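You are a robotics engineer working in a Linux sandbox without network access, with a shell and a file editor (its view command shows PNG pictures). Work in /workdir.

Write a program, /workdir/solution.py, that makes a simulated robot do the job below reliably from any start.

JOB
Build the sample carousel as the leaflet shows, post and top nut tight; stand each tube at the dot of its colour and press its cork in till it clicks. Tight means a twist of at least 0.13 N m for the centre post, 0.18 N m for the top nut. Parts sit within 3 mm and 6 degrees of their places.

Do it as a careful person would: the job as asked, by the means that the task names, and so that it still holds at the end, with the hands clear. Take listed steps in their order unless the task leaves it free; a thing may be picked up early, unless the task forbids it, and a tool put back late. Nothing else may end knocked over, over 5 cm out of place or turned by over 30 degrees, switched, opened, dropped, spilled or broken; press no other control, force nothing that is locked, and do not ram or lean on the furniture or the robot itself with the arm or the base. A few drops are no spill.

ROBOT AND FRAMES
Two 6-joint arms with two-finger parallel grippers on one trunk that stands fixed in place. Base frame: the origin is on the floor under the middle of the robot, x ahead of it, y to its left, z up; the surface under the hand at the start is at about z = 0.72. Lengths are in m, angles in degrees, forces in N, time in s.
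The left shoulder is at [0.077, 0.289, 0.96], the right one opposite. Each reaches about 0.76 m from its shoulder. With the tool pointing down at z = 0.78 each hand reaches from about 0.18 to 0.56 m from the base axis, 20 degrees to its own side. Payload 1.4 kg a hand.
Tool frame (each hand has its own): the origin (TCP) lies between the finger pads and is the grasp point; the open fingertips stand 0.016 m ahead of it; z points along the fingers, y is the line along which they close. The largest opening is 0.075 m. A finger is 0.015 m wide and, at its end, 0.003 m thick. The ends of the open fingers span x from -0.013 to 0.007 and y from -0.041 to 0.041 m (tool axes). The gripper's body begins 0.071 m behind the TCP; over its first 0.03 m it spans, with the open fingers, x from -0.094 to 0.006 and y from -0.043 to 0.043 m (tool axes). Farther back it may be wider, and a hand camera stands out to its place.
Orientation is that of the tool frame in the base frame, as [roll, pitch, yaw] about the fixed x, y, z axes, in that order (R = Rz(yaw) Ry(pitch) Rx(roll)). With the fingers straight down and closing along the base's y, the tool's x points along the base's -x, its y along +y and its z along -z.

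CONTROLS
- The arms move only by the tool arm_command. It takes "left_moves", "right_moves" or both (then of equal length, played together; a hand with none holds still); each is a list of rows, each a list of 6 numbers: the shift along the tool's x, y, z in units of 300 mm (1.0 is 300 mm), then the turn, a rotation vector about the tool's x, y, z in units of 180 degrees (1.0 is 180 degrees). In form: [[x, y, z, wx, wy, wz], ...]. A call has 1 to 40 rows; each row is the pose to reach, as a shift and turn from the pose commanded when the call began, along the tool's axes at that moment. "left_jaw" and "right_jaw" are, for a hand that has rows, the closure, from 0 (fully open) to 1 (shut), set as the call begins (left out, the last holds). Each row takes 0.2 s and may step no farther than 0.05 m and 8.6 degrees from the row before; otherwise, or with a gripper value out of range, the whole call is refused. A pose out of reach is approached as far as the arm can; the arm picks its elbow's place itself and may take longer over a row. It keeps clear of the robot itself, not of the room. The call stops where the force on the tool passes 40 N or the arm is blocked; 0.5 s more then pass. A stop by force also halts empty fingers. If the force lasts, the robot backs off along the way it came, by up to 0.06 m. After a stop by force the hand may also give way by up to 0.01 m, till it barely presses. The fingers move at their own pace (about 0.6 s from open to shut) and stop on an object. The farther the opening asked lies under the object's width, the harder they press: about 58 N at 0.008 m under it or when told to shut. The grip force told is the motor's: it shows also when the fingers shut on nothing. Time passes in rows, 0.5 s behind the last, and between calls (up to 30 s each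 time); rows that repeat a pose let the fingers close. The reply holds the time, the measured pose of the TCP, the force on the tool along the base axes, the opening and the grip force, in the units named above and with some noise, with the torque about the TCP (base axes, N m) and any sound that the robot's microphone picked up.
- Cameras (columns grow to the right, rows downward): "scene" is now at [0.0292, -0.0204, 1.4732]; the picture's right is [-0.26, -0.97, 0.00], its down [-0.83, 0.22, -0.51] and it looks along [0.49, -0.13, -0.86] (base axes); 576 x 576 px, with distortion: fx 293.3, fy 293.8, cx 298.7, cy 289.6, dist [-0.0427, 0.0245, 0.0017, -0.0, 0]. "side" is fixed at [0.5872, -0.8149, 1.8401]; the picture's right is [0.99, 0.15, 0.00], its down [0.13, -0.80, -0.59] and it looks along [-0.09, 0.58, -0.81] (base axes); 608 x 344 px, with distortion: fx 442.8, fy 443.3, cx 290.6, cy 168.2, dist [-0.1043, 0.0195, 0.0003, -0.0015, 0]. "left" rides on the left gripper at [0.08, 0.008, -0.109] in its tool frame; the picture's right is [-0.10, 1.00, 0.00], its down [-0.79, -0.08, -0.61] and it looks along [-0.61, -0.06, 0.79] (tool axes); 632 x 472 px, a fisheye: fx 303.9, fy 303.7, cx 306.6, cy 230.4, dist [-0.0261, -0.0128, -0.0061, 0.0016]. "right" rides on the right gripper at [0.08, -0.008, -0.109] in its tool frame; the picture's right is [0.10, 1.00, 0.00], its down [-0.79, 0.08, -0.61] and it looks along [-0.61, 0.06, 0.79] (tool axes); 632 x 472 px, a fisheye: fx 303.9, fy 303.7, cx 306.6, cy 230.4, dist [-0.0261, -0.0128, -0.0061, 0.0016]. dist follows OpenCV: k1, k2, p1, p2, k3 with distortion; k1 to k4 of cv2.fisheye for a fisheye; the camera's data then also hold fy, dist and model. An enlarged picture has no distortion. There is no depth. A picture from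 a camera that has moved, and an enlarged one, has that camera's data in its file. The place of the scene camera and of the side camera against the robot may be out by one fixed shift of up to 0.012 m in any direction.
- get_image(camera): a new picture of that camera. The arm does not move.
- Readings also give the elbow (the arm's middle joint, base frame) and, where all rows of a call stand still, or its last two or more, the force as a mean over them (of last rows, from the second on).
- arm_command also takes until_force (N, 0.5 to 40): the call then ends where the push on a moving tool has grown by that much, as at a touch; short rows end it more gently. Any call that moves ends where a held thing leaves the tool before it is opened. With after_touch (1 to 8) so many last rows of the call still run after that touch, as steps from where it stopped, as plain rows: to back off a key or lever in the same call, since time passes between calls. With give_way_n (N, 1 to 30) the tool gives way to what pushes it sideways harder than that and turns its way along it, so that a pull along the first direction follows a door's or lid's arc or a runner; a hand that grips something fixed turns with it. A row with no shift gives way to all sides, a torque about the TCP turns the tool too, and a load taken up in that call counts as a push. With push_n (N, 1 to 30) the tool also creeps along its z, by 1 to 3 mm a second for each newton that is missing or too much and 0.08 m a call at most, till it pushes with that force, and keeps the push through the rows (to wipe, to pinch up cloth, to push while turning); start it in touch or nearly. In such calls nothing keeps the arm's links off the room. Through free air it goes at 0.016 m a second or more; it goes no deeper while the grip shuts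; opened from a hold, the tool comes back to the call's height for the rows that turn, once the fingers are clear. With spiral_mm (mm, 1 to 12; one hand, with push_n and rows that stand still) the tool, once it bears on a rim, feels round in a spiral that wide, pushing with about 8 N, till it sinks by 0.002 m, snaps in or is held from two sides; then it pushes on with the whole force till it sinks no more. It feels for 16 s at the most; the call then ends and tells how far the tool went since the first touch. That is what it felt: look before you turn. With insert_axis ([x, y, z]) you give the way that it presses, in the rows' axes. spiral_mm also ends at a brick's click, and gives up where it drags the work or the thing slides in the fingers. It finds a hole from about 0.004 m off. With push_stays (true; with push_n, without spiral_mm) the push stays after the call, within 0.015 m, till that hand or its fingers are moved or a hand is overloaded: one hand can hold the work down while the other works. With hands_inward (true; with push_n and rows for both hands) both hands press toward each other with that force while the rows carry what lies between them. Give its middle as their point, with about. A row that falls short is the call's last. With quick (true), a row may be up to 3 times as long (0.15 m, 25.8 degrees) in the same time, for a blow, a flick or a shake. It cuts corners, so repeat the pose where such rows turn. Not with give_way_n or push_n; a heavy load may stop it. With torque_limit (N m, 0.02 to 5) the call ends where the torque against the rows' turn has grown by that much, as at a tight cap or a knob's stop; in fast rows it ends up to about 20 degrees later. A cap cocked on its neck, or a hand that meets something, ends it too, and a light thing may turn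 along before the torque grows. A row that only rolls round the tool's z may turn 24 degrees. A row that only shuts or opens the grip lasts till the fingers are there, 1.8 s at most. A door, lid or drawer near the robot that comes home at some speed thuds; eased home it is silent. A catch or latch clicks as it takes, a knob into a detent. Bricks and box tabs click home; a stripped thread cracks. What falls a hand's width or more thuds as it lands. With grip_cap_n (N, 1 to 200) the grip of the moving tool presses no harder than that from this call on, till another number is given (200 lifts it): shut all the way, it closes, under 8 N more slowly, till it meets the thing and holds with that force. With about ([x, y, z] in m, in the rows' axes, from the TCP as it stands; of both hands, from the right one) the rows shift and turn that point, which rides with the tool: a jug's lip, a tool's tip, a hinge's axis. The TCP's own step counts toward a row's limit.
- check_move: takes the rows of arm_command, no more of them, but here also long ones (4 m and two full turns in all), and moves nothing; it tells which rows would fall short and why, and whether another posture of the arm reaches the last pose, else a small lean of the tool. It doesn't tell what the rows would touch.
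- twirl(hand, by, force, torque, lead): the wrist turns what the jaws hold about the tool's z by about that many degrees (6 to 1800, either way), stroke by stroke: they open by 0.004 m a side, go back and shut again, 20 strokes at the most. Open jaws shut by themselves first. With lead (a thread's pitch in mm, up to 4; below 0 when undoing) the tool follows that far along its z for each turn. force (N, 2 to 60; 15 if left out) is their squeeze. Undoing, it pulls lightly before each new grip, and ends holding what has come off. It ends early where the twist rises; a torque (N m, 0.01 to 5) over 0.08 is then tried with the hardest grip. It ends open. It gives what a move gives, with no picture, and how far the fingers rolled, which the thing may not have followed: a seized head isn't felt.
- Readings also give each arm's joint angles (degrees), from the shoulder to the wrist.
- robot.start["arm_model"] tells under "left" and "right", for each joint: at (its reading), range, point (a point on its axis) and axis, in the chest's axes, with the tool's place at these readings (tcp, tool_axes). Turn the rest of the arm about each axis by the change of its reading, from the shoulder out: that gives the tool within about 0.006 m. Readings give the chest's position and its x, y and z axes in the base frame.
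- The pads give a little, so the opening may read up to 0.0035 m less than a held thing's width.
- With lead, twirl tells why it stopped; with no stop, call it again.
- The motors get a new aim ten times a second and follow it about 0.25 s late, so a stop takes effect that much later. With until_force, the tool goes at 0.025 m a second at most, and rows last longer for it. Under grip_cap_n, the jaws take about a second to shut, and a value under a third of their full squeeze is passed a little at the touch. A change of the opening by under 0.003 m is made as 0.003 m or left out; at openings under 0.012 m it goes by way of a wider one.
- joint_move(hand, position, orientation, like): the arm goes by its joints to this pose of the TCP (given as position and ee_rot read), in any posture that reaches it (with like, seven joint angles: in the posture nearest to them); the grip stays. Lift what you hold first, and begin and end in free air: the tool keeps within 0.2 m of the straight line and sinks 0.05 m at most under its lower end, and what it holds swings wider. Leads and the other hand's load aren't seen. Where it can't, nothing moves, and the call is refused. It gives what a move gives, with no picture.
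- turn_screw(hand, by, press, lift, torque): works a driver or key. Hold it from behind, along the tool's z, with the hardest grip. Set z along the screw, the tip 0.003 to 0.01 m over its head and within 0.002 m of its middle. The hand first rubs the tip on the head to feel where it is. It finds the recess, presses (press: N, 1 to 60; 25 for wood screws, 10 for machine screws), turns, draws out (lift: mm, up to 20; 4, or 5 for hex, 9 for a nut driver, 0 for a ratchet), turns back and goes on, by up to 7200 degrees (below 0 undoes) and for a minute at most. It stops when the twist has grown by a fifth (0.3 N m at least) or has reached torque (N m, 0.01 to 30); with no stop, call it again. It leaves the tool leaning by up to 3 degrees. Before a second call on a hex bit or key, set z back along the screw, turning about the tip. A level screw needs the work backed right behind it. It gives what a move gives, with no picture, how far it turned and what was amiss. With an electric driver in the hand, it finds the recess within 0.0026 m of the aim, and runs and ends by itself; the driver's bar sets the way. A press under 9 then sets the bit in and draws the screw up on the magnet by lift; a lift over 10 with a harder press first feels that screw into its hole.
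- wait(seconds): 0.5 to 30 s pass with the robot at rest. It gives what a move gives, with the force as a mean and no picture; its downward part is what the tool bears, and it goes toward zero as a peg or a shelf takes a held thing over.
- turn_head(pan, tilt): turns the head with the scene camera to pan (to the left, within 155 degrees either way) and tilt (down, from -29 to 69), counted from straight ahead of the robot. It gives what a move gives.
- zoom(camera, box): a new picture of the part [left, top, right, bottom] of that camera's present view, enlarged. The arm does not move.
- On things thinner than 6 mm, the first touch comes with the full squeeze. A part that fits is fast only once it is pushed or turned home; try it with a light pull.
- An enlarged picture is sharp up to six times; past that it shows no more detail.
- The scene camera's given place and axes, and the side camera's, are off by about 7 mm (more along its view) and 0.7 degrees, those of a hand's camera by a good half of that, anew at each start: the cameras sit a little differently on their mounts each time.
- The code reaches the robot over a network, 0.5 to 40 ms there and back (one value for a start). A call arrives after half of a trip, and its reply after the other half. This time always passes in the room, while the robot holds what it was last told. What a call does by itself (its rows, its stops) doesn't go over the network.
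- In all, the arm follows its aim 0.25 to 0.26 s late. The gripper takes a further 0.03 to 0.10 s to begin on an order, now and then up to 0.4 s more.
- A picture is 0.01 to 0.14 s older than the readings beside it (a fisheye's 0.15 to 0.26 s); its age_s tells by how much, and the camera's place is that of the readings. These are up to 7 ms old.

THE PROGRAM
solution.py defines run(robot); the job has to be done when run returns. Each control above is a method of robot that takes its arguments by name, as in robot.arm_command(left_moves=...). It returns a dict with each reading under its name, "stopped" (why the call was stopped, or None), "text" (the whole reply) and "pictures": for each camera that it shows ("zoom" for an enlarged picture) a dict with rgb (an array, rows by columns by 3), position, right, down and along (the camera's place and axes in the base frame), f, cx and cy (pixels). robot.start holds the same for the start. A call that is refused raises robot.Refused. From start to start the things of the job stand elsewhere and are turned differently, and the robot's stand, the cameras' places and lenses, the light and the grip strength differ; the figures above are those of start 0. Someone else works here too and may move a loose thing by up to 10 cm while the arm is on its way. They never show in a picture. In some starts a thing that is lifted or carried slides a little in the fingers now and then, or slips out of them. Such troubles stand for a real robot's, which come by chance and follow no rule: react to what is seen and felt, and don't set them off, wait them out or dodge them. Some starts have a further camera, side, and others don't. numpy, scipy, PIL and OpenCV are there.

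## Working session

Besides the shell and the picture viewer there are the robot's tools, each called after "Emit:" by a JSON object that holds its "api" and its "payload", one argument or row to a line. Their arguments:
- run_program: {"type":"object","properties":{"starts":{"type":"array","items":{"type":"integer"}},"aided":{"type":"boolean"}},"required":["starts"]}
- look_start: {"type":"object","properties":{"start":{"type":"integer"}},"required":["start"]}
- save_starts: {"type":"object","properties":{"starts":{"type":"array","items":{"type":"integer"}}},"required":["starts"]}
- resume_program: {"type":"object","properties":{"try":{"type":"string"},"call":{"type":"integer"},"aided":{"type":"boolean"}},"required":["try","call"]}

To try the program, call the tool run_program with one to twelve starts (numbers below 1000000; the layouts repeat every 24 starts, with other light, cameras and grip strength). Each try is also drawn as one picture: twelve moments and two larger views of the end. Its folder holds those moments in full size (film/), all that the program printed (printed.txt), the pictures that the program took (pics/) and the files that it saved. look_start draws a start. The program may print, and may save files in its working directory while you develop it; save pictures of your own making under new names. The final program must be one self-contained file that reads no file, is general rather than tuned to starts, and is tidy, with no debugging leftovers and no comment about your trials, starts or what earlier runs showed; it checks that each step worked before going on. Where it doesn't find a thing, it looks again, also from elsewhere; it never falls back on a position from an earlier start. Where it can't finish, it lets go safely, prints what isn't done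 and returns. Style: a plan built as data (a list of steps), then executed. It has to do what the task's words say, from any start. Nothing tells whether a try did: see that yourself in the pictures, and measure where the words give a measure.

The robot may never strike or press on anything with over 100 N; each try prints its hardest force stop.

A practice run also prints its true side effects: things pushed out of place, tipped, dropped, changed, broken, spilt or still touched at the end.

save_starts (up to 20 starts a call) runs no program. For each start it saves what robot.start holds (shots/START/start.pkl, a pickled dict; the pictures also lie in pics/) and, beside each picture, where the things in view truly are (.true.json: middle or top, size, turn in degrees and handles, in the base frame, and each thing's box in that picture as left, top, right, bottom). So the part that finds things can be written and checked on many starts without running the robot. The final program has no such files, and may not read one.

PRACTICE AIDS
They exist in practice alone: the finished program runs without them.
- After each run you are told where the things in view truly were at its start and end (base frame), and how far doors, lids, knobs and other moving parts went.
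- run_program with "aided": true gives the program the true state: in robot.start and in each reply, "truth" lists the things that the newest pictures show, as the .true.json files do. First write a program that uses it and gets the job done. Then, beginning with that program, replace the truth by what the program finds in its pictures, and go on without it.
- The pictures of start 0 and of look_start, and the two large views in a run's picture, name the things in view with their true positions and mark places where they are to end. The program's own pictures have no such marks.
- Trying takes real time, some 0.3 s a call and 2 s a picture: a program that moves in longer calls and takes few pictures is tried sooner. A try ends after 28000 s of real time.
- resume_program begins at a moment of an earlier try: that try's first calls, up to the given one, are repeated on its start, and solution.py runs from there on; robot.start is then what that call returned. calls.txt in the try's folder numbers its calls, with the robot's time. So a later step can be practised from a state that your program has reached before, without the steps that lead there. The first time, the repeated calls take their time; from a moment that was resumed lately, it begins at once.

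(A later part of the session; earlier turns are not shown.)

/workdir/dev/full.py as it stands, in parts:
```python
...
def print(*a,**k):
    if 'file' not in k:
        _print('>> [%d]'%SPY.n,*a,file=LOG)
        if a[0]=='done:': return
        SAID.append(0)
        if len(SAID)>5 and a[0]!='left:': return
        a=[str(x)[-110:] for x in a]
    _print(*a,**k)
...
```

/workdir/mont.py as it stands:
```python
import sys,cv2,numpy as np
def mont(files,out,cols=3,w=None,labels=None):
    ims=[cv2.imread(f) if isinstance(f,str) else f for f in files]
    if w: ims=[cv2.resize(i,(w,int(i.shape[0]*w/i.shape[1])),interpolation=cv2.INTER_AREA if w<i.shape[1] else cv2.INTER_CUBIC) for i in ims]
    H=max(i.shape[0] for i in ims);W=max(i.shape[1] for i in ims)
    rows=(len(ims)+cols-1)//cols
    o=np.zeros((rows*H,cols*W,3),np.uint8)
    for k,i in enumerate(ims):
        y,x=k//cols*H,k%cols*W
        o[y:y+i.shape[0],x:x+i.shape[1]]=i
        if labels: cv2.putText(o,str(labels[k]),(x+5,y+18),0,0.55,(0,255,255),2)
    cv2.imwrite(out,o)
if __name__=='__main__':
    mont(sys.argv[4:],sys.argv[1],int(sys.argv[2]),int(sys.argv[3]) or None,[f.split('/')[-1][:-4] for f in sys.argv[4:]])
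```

View /workdir/runs/041_start162/film.png

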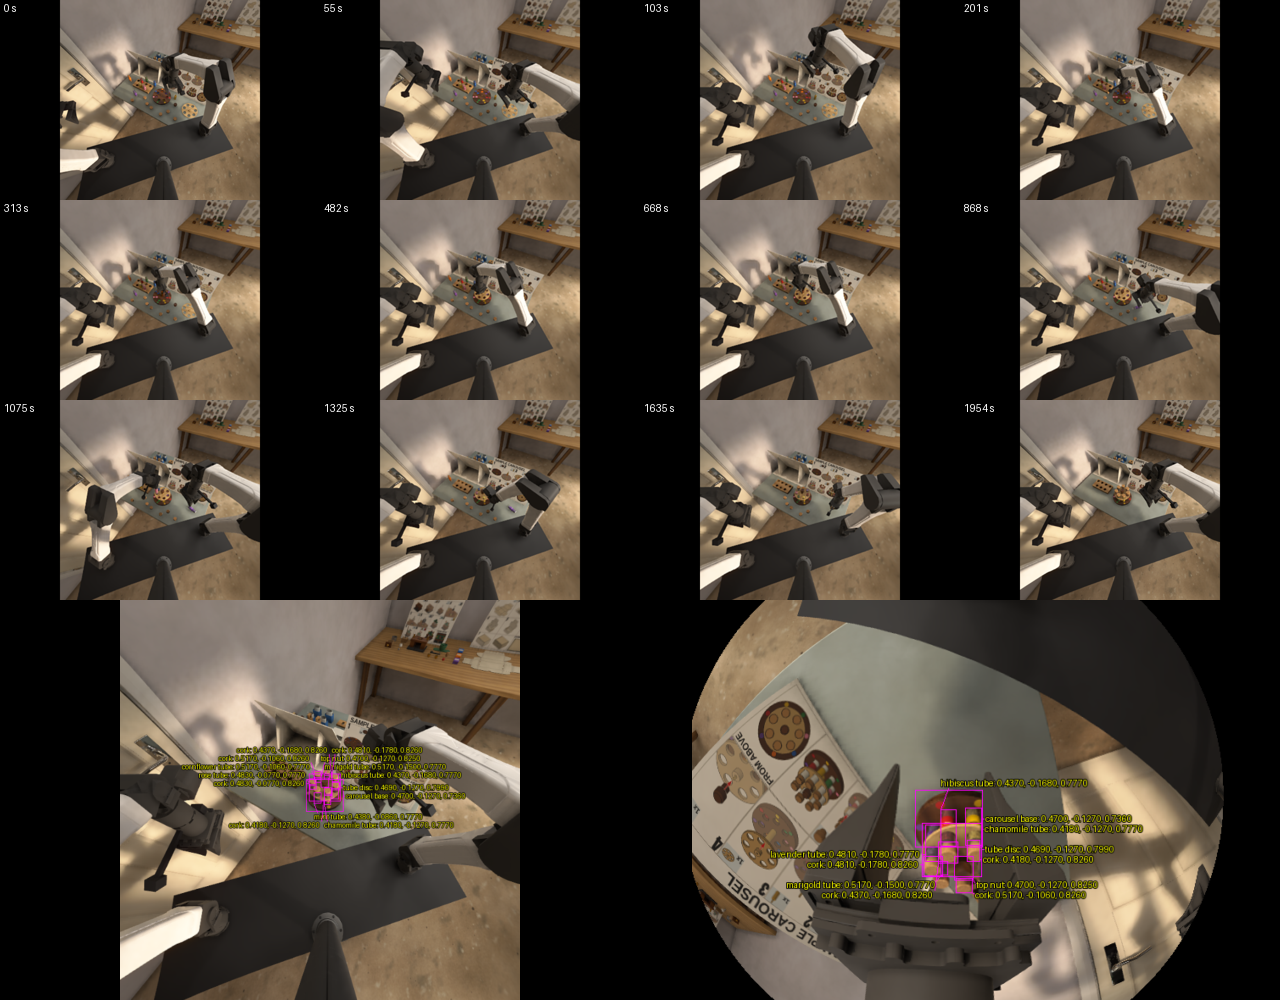

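```bash
cd /workdir; python3 - <<'E'
import numpy as np
# start: base xy yaw, disc xy yaw, tubes (mint chamomile hibiscus lavender marigold cornflower rose), nut xy
D={148:((.445,-.018,-139),(.444,-.019,170),[(.411,.02),(.393,-.021),(.415,-.061),(.459,-.069),(.492,-.038),(.491,.006),(.454,.033)]),
151:((.407,-.059,-108),(.406,-.058,-57),[(.357,-.043),(.363,-.087),(.401,-.11),(.443,-.095),(.458,-.052),(.433,-.014),(.388,-.01)]),
158:((.477,-.002,-91),(.476,-.002,-92),[(.425,0),(.443,-.041),(.487,-.052),(.522,-.026),(.525,.019),(.49,.048),(.445,.04)]),
159:((.512,-.052,-92),(.513,-.052,-40),[(.461,-.05),(.479,-.092),(.523,-.103),(.559,-.076),(.56,-.031),(.525,-.001),(.482,-.01)]),
160:((.48,.021,-139),(.481,.022,-36),[(.446,.06),(.429,.019),(.45,-.02),(.494,-.029),(.529,.001),(.526,.046),(.49,.072)]),
161:((.472,-.121,-139),(.472,-.122,-139),[(.438,-.082),(.42,-.124),(.441,-.163),(.486,-.171),(.52,-.142),(.518,-.097),(.481,-.07)]),
162:((.47,-.127,-142),(.469,-.127,-39),[(.438,-.086),(.418,-.127),(.437,-.168),(.481,-.178),(.517,-.15),(.517,-.106),(.483,-.077)]),
163:((.478,-.041,-139),(.478,-.041,170),[(.444,-.002),(.426,-.044),(.448,-.083),(.493,-.091),(.526,-.061),(.524,-.017),(.488,.01)]),
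164:((.518,-.021,-95),(.518,-.021,-96),[(.466,-.016),(.483,-.059),(.525,-.073),(.563,-.048),(.567,-.003),(.535,.028),(.49,.023)]),
165:((.526,-.045,-92),(.527,-.046,-40),[(.474,-.044),(.493,-.085),(.536,-.097),(.572,-.07),(.574,-.025),(.54,.004),(.496,-.004)]),
166:((.541,-.052,-90),(.541,-.052,-90),[(.489,-.052),(.509,-.092),(.553,-.102),(.587,-.074),(.588,-.028),(.553,-.001),(.509,-.012)]),
167:((.456,-.135,-143),(.455,-.135,-91),[(.424,-.095),(.403,-.134),(.422,-.175),(.466,-.186),(.502,-.159),(.503,-.113),(.468,-.085)])}
for s,(b,d,T) in D.items():
    a=np.radians(b[2]-90+np.arange(7)*360/7); e=np.linalg.norm(np.array(T)-b[:2]-.052*np.c_[np.cos(a),np.sin(a)],axis=1)*1e3
    print(s,'tube off mm',e.round(1),'disc yaw off %.1f'%((d[2]-b[2]+180/7)%(360/7)-180/7))
E
grep -n "DOT_CIRCLE *=\|DOT_CIRCLE,.*=" src/*.py; cat src/70_assembly.py
```

```text
148 tube off mm [1.3 0.8 1.2 0.9 0.9 0.5 0.4] disc yaw off 0.4
151 tube off mm [0.5 0.9 1.6 1.6 0.5 0.8 0.8] disc yaw off -0.4
158 tube off mm [1.1 1.4 1.1 1.6 1.1 0.7 0.8] disc yaw off -1.0
159 tube off mm [1.  1.  1.2 1.  0.4 0.8 1. ] disc yaw off 0.6
160 tube off mm [0.3 1.  1.2 0.3 1.4 0.5 0.6] disc yaw off 0.1
161 tube off mm [0.3 0.8 0.3 0.3 0.5 0.5 0.4] disc yaw off 0.0
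162 tube off mm [0.  0.5 0.7 0.2 0.4 1.1 1.1] disc yaw off 0.1
163 tube off mm [0.3 0.8 0.7 1.3 0.6 0.5 0.6] disc yaw off 0.4
164 tube off mm [0.5 0.9 0.5 0.5 0.5 1.2 1. ] disc yaw off -1.0
165 tube off mm [0.8 1.  1.  0.8 1.  1.4 1.2] disc yaw off 0.6
166 tube off mm [0.  0.8 0.8 1.  1.4 0.5 0.8] disc yaw off 0.0
167 tube off mm [1.7 1.1 0.5 0.2 0.3 0.9 1. ] disc yaw off 0.6
src/25_shapes.py:8:BASE_TOP, DOT_CIRCLE, POCKET_CIRCLE = 0.02, 0.079, 0.052


# ---------------------------------------------------------------------------
# Fitting the parts together
# ---------------------------------------------------------------------------

CENTRE = [np.zeros(3)]
PROBES = [CENTRE * 3] + [CENTRE + list(side * ring(radius, 0, 3)) for radius in (0.0015, 0.0027) for side in (1, -1)]
SCREW_PUSH = 12
CORK_PUSHES = (16, 20, 23, 26, 29, 32)


@dataclass(frozen=True)
class Seat:
    """Where a part belongs, in the base's frame.

    `catches` are the heights over the seat at which its foot has to find a hole or a stud, from the top down;
    `rest` is the most by which it may stay over the seat when it has found them all, and
    `skew` the most degrees by which it may be turned from one of the base's seven directions.
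    """

    place: tuple
    catches: tuple
    rest: float
    skew: float = 180

    @property
    def lift(self):
        return self.catches[0] + 0.024

    def pose(self, world):
        return world.get("base").pose @ frame(p=self.place)

    def has(self, world, pose):
        offset = inverse(self.pose(world)) @ pose
        return (offset[2, 3] < self.rest and length(offset[:2, 3]) < 0.005
                and abs(wrap(heading(offset[:2, 0]), 360 / 7)) < self.skew)


TUBES = [f"{colour} tube" for colour in COLOURS]
POCKETS = dict(zip(TUBES, ring(POCKET_CIRCLE, 0.01, 7)))
SEATS = {"post": Seat((0, 0, 0.0206), (0.0114,), 0.006),
         "disc": Seat((0, 0, 0.0706), (0.027,), 0.003, 2),
         "nut": Seat((0, 0, 0.0886), (0.009,), 0.007),
         **{tube: Seat(tuple(place), (0.0666, 0.01), 0.005) for tube, place in POCKETS.items()}}
CORK_SEATS = {tube: Seat(tuple(place + 0.083 * UP), (0.012,), 0.006) for tube, place in POCKETS.items()}


def see_on_carousel(world, hand, view, thing, guess, heights=(0.0,)):
    """The pose of a part, held or not, that is at one of several heights over a guess."""
    others = world.resting(thing) if thing is hand.load else in_the_way(world, hand, view, thing)
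    doubt = [0.001, 0.001, 0.002, 0.015, 0.015, 0.05 if thing.shape is DISC else 1e-6]
    pose, share = sight(thing.shape, [shifted(guess, z * UP) for z in heights], view, 0.003, lambda _: doubt, others)
    if share < 0.25:
        raise Unseen(thing)
    return pose


def see_placed(world, thing, hand):
    view = see_carousel(world, hand, doubtful=thing.shape)
    thing.pose = see_on_carousel(world, hand, view, thing, thing.pose, (0, -0.002, -0.004))


def work_in(hand, seat, azimuth, probes, rest, catch, guide):
    """Takes the load's foot past a height over its seat at which it may catch, trying one offset after the other.

    A load that passes through a hole at the height `guide` is swung about it.
    """
    def go(height, push):
        foot = height * UP + correction
        axes = None if guide is None else aligning(UP, unit(guide * UP - foot))
        hand.follow([carrying(hand, seat @ frame(axes, foot), azimuth)], push, 0.004)
        return carry(inverse(seat), load_pose(hand)[:3, 3])

    correction = offset = np.zeros(3)
    for probe in probes:
        correction = ((correction + probe - offset) * [1, 1, 0]).clip(-0.004, 0.004)
        go(catch + 0.004, 0)
        offset = go(catch - 0.007, 2)
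        if offset[2] < max(catch - 0.0045, rest):
            return True
        go(catch + 0.011, 0)
    return False


def holes_over_pockets(world, hand, seat, lift):
    """The best of the azimuths at which the held disc's holes are over the base's pockets."""
    azimuths = np.arange(7) * 360 / 7 - heading((inverse(seat) @ carrying(hand, seat, 0) @ hand.load_pose)[:3, 0])
    return max(azimuths, key=lambda azimuth: comfort(world, hand, hand.load, carrying(hand, seat, azimuth), lift))


def feel_for(world, thing, seat):
    """Closes a hand on a part that should be in its seat, going by the carousel; tells the hand and its azimuth."""
    station = Station(world, thing, thing.pose, WORKING_LEANS)
    hold = station.link(station)
    if hold.hand is None:
        raise Trouble(f"no grip takes the {thing.kind} in its seat")
    hover(world, thing, hold)
    see_carousel(world, hold.hand)
    thing.pose = shifted(seat.pose(world), seat.rest / 2 * UP)
    grasp(world, thing, hold, thing.pose)
    thing.placed = True
    return hold.hand, hold.azimuth


def bring_home(world, thing, seat):
    """Gets a part into its seat; tells the hand, which still holds it, and its azimuth."""
    thing.spare_grip = None
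    if seat.has(world, thing.pose):
        return feel_for(world, thing, seat)
    hold = fetch(world, thing, seat)
    hand, azimuth = hold.hand, hold.azimuth
    for probes in PROBES:
        if thing.shape is DISC:
            azimuth = holes_over_pockets(world, hand, seat.pose(world), seat.lift)
        world.travel(hand, shifted(carrying(hand, seat.pose(world), azimuth), seat.lift * UP))
        see_load(hand)
        see_carousel(world, hand)
        goal = seat.pose(world)
        if thing.shape is DISC:
            azimuth -= wrap(heading((inverse(goal) @ carrying(hand, goal, azimuth) @ hand.load_pose)[:3, 0]), 360 / 7)
        hand.slide(shifted(carrying(hand, goal, azimuth), (seat.lift - 0.012) * UP), 0.005)
        hand.anchor()
        if all(work_in(hand, goal, azimuth, probes, seat.rest, catch, guide)
               for catch, guide in zip(seat.catches, (None,) + seat.catches)):
            hand.follow([carrying(hand, goal, azimuth)], 3, 0.005)
            pose = load_pose(hand)
            with suppress(Unseen):
                view = see_carousel(world, hand)
                pose = see_on_carousel(world, hand, view, thing, pose, (0, -0.004, 0.004, -0.008, 0.008))
            if seat.has(world, pose) or thing.shape is CORK and hand.clicked:
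                thing.pose, thing.placed, hand.load_pose = pose, True, inverse(hand.pose) @ pose
                return hand, azimuth
        hand.follow([shifted(carrying(hand, goal, azimuth), seat.lift * UP)])
    raise Trouble(f"the {thing.kind} does not go in")


def set_in_place(world, kind):
    """Stands a part in its seat, lets go, and looks whether it sits there."""
    thing, seat = world.get(kind), SEATS[kind]
    for _ in range(3):
        hands = vantages(world, carry(seat.pose(world), thing.shape.height / 2 * UP))
        if not thing.placed:
            hand, azimuth = bring_home(world, thing, seat)
            hand.follow([carrying(hand, frame(seat.pose(world)[:3, :3], thing.place), azimuth)], 0)
            let_go(hand)
            hands = itertools.chain([hand], hands)
        try:
            first_sight(hands, partial(see_placed, world, thing))
        except Unseen as unseen:
            thing.placed = unseen.thing is not thing
            raise
        thing.placed = seat.has(world, thing.pose)
        if thing.placed:
            if thing.shape is TUBE:  # its pocket tells its place better than its faint glass does
                thing.pose = seat.pose(world)
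            return
    raise Trouble(f"the {kind} does not stay in its place")


def cork_for(world, seat):
    """The cork that is in a tube's mouth already, or else the farthest loose one."""
    seated = [thing for thing in world.things if thing.shape is CORK and seat.has(world, thing.pose)]
    corks = seated or world.loose("cork")
    if not corks:
        raise Trouble("no further cork is to be seen")
    return max(corks, key=lambda cork: length(cork.place - world.get("base").place))


def press_cork(world, tube):
    """Presses a cork into a tube, harder and harder until it clicks."""
    if tube in world.corked:
        return
    seat = CORK_SEATS[tube]
    hand, azimuth = bring_home(world, cork_for(world, seat), seat)
    pose = carrying(hand, seat.pose(world), azimuth)
    for push in CORK_PUSHES:
        if hand.holds and not hand.clicked:
            with suppress(Stopped):
                hand.follow([pose], push, 0.008)
                hand.pause()
    if hand.clicked:
        world.corked.add(tube)
        hand.load.pose = seat.pose(world)
    hand.follow([pose], 0)
    let_go(hand)
    if tube not in world.corked:
        raise Trouble(f"the cork of the {tube} does not click")


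def longest_stroke(world, thing):
    """Hand and tool poses of the longest clockwise turn that a hand can give a standing part."""
    options = []
    for hand, lean in itertools.product(world.hands, WORKING_LEANS[1:]):
        azimuths = hand.bearing(thing.place) + np.arange(100, -101, -10)
        poses = [thing.grip.pose(frame(p=thing.place), azimuth, lean) for azimuth in azimuths]
        for good, run in itertools.groupby(poses, lambda pose: comfort(world, hand, thing, pose) > 5):
            run = list(run)
            if good and len(run) > 3:
                options.append((10 * len(run) - 2 * lean, hand, [shifted(pose, -thing.place) for pose in run]))
    if not options:
        raise Trouble(f"no hand can turn the {thing.kind}")
    return max(options, key=lambda option: option[0])[1:]


def turn_once(hand, thing, arc, twist, met):
    """One stroke along the poses of an arc, pressing down so that the base stays.

    Counts on from `met` how often it meets the twist, and ends at the second time.
    """
    close_on(hand, thing)
    hand.follow(arc[:1], SCREW_PUSH)
    at = 0
    while at < len(arc) - 1 and met < 2:
        ahead = arc[at + 1:at + (2 if met else 4)]
        hand.follow(ahead, SCREW_PUSH, turn=5.1)
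        at += len(ahead)
        met += int(hand.torque[2] > twist)
    hand.follow([arc[at]], 0)
    hand.jaws(thing.grip.opening)
    if met < 2:
        hand.follow(arc[at - 1::-1], step=0.03, turn=8.4)
    return met


def tighten(world, kind, twist):
    """Screws a part down in strokes until it sits on its seat and has twice resisted with more than the twist."""
    thing, seat = world.get(kind), SEATS[kind]
    met = 0
    for _ in range(14):
        hand, arc = longest_stroke(world, thing)
        world.travel(hand, shifted(arc[0], thing.place + thing.headroom * UP), thing.grip.opening)
        see_placed(world, thing, hand)
        if met == 2 and thing.place[2] - seat.pose(world)[2, 3] < 0.001:
            return
        met %= 2
        poses = [shifted(pose, np.r_[seat.pose(world)[:2, 3], thing.place[2]]) for pose in arc]
        reach_down(hand, poses[0])
        for _ in range(4):
            if met < 2:
                met = turn_once(hand, thing, poses, twist, met)
        hand.rise(thing.headroom)
    raise Trouble(f"the {kind} does not get tight")
```

```bash
cd /workdir; fs=""; for s in 148 151 158 159 160 161 162 163 164 165 166 167; do f=$(ls runs/041_start$s/pics/*zoom.png | awk -F/ '{split($NF,a,"_"); print a[1], $0}' | sort -n | tail -1 | cut -d' ' -f2); fs="$fs $f"; done; echo $fs; python3 mont.py /tmp/ends.png 4 400 $fs
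```

```text
runs/041_start148/pics/1002_zoom.png runs/041_start151/pics/1089_zoom.png runs/041_start158/pics/1020_zoom.png runs/041_start159/pics/1013_zoom.png runs/041_start160/pics/1024_zoom.png runs/041_start161/pics/1083_zoom.png runs/041_start162/pics/1283_zoom.png runs/041_start163/pics/1009_zoom.png runs/041_start164/pics/1088_zoom.png runs/041_start165/pics/1022_zoom.png runs/041_start166/pics/1063_zoom.png runs/041_start167/pics/1204_zoom.png
```

View /tmp/ends.png

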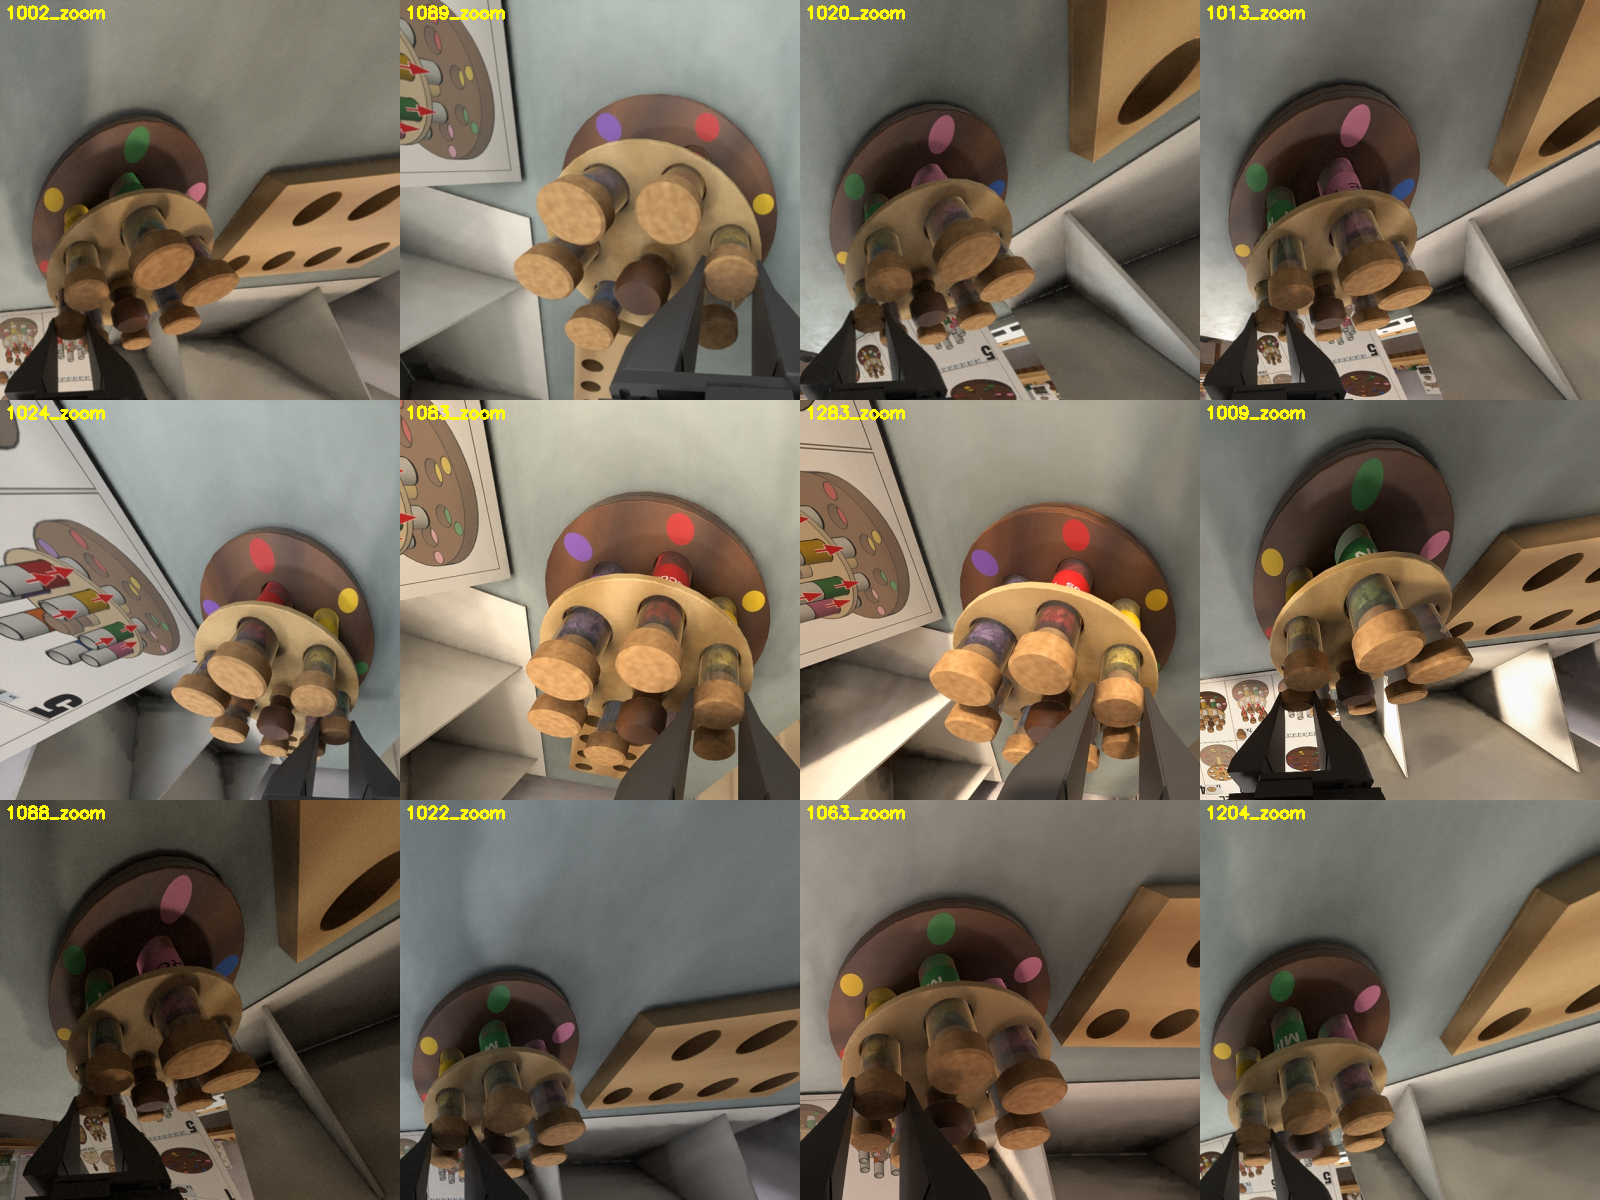

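```bash
cd /workdir; for s in 158 167; do cmp solution.py runs/041_start$s/solution.py && echo same; done; sed -n 1,17p solution.py; grep -n "open(\|pickle\|truth\|TODO\|debug\|imwrite\|sleep" solution.py; grep -n "print(" solution.py; grep -c "^done" runs/041_start*/printed.txt; grep -h "not done\|stays where" runs/041_start*/printed.txt
```

```text
same
same
"""Builds the sample carousel: post, disc, top nut, seven tubes, seven corks.

Both arms are first calibrated on the base's coloured dots, and the loose parts are found in wide views of the table.
The steps of PLAN then take one part after the other to its seat. Each part is measured before it is gripped, in the
fingers and in its seat; after a step that fails, the hands are freed and the whole table is looked at again.
"""

import copy
import itertools
import math
from contextlib import suppress
from dataclasses import dataclass, replace
from functools import lru_cache, partial

import cv2
import numpy as np
from scipy.spatial.transform import Rotation
2292:            print(f"trouble with '{step.text}': {trouble}")
2298:            print("done:", step.text)
2312:            print(f"the {hand.side} hand stays where it is: {trouble}")
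2314:        print("not done:", step.text)
runs/041_start148/printed.txt:21
runs/041_start151/printed.txt:21
runs/041_start158/printed.txt:21
runs/041_start159/printed.txt:21
runs/041_start160/printed.txt:21
runs/041_start161/printed.txt:21
runs/041_start162/printed.txt:21
runs/041_start163/printed.txt:21
runs/041_start164/printed.txt:21
runs/041_start165/printed.txt:21
runs/041_start166/printed.txt:21
runs/041_start167/printed.txt:21
```

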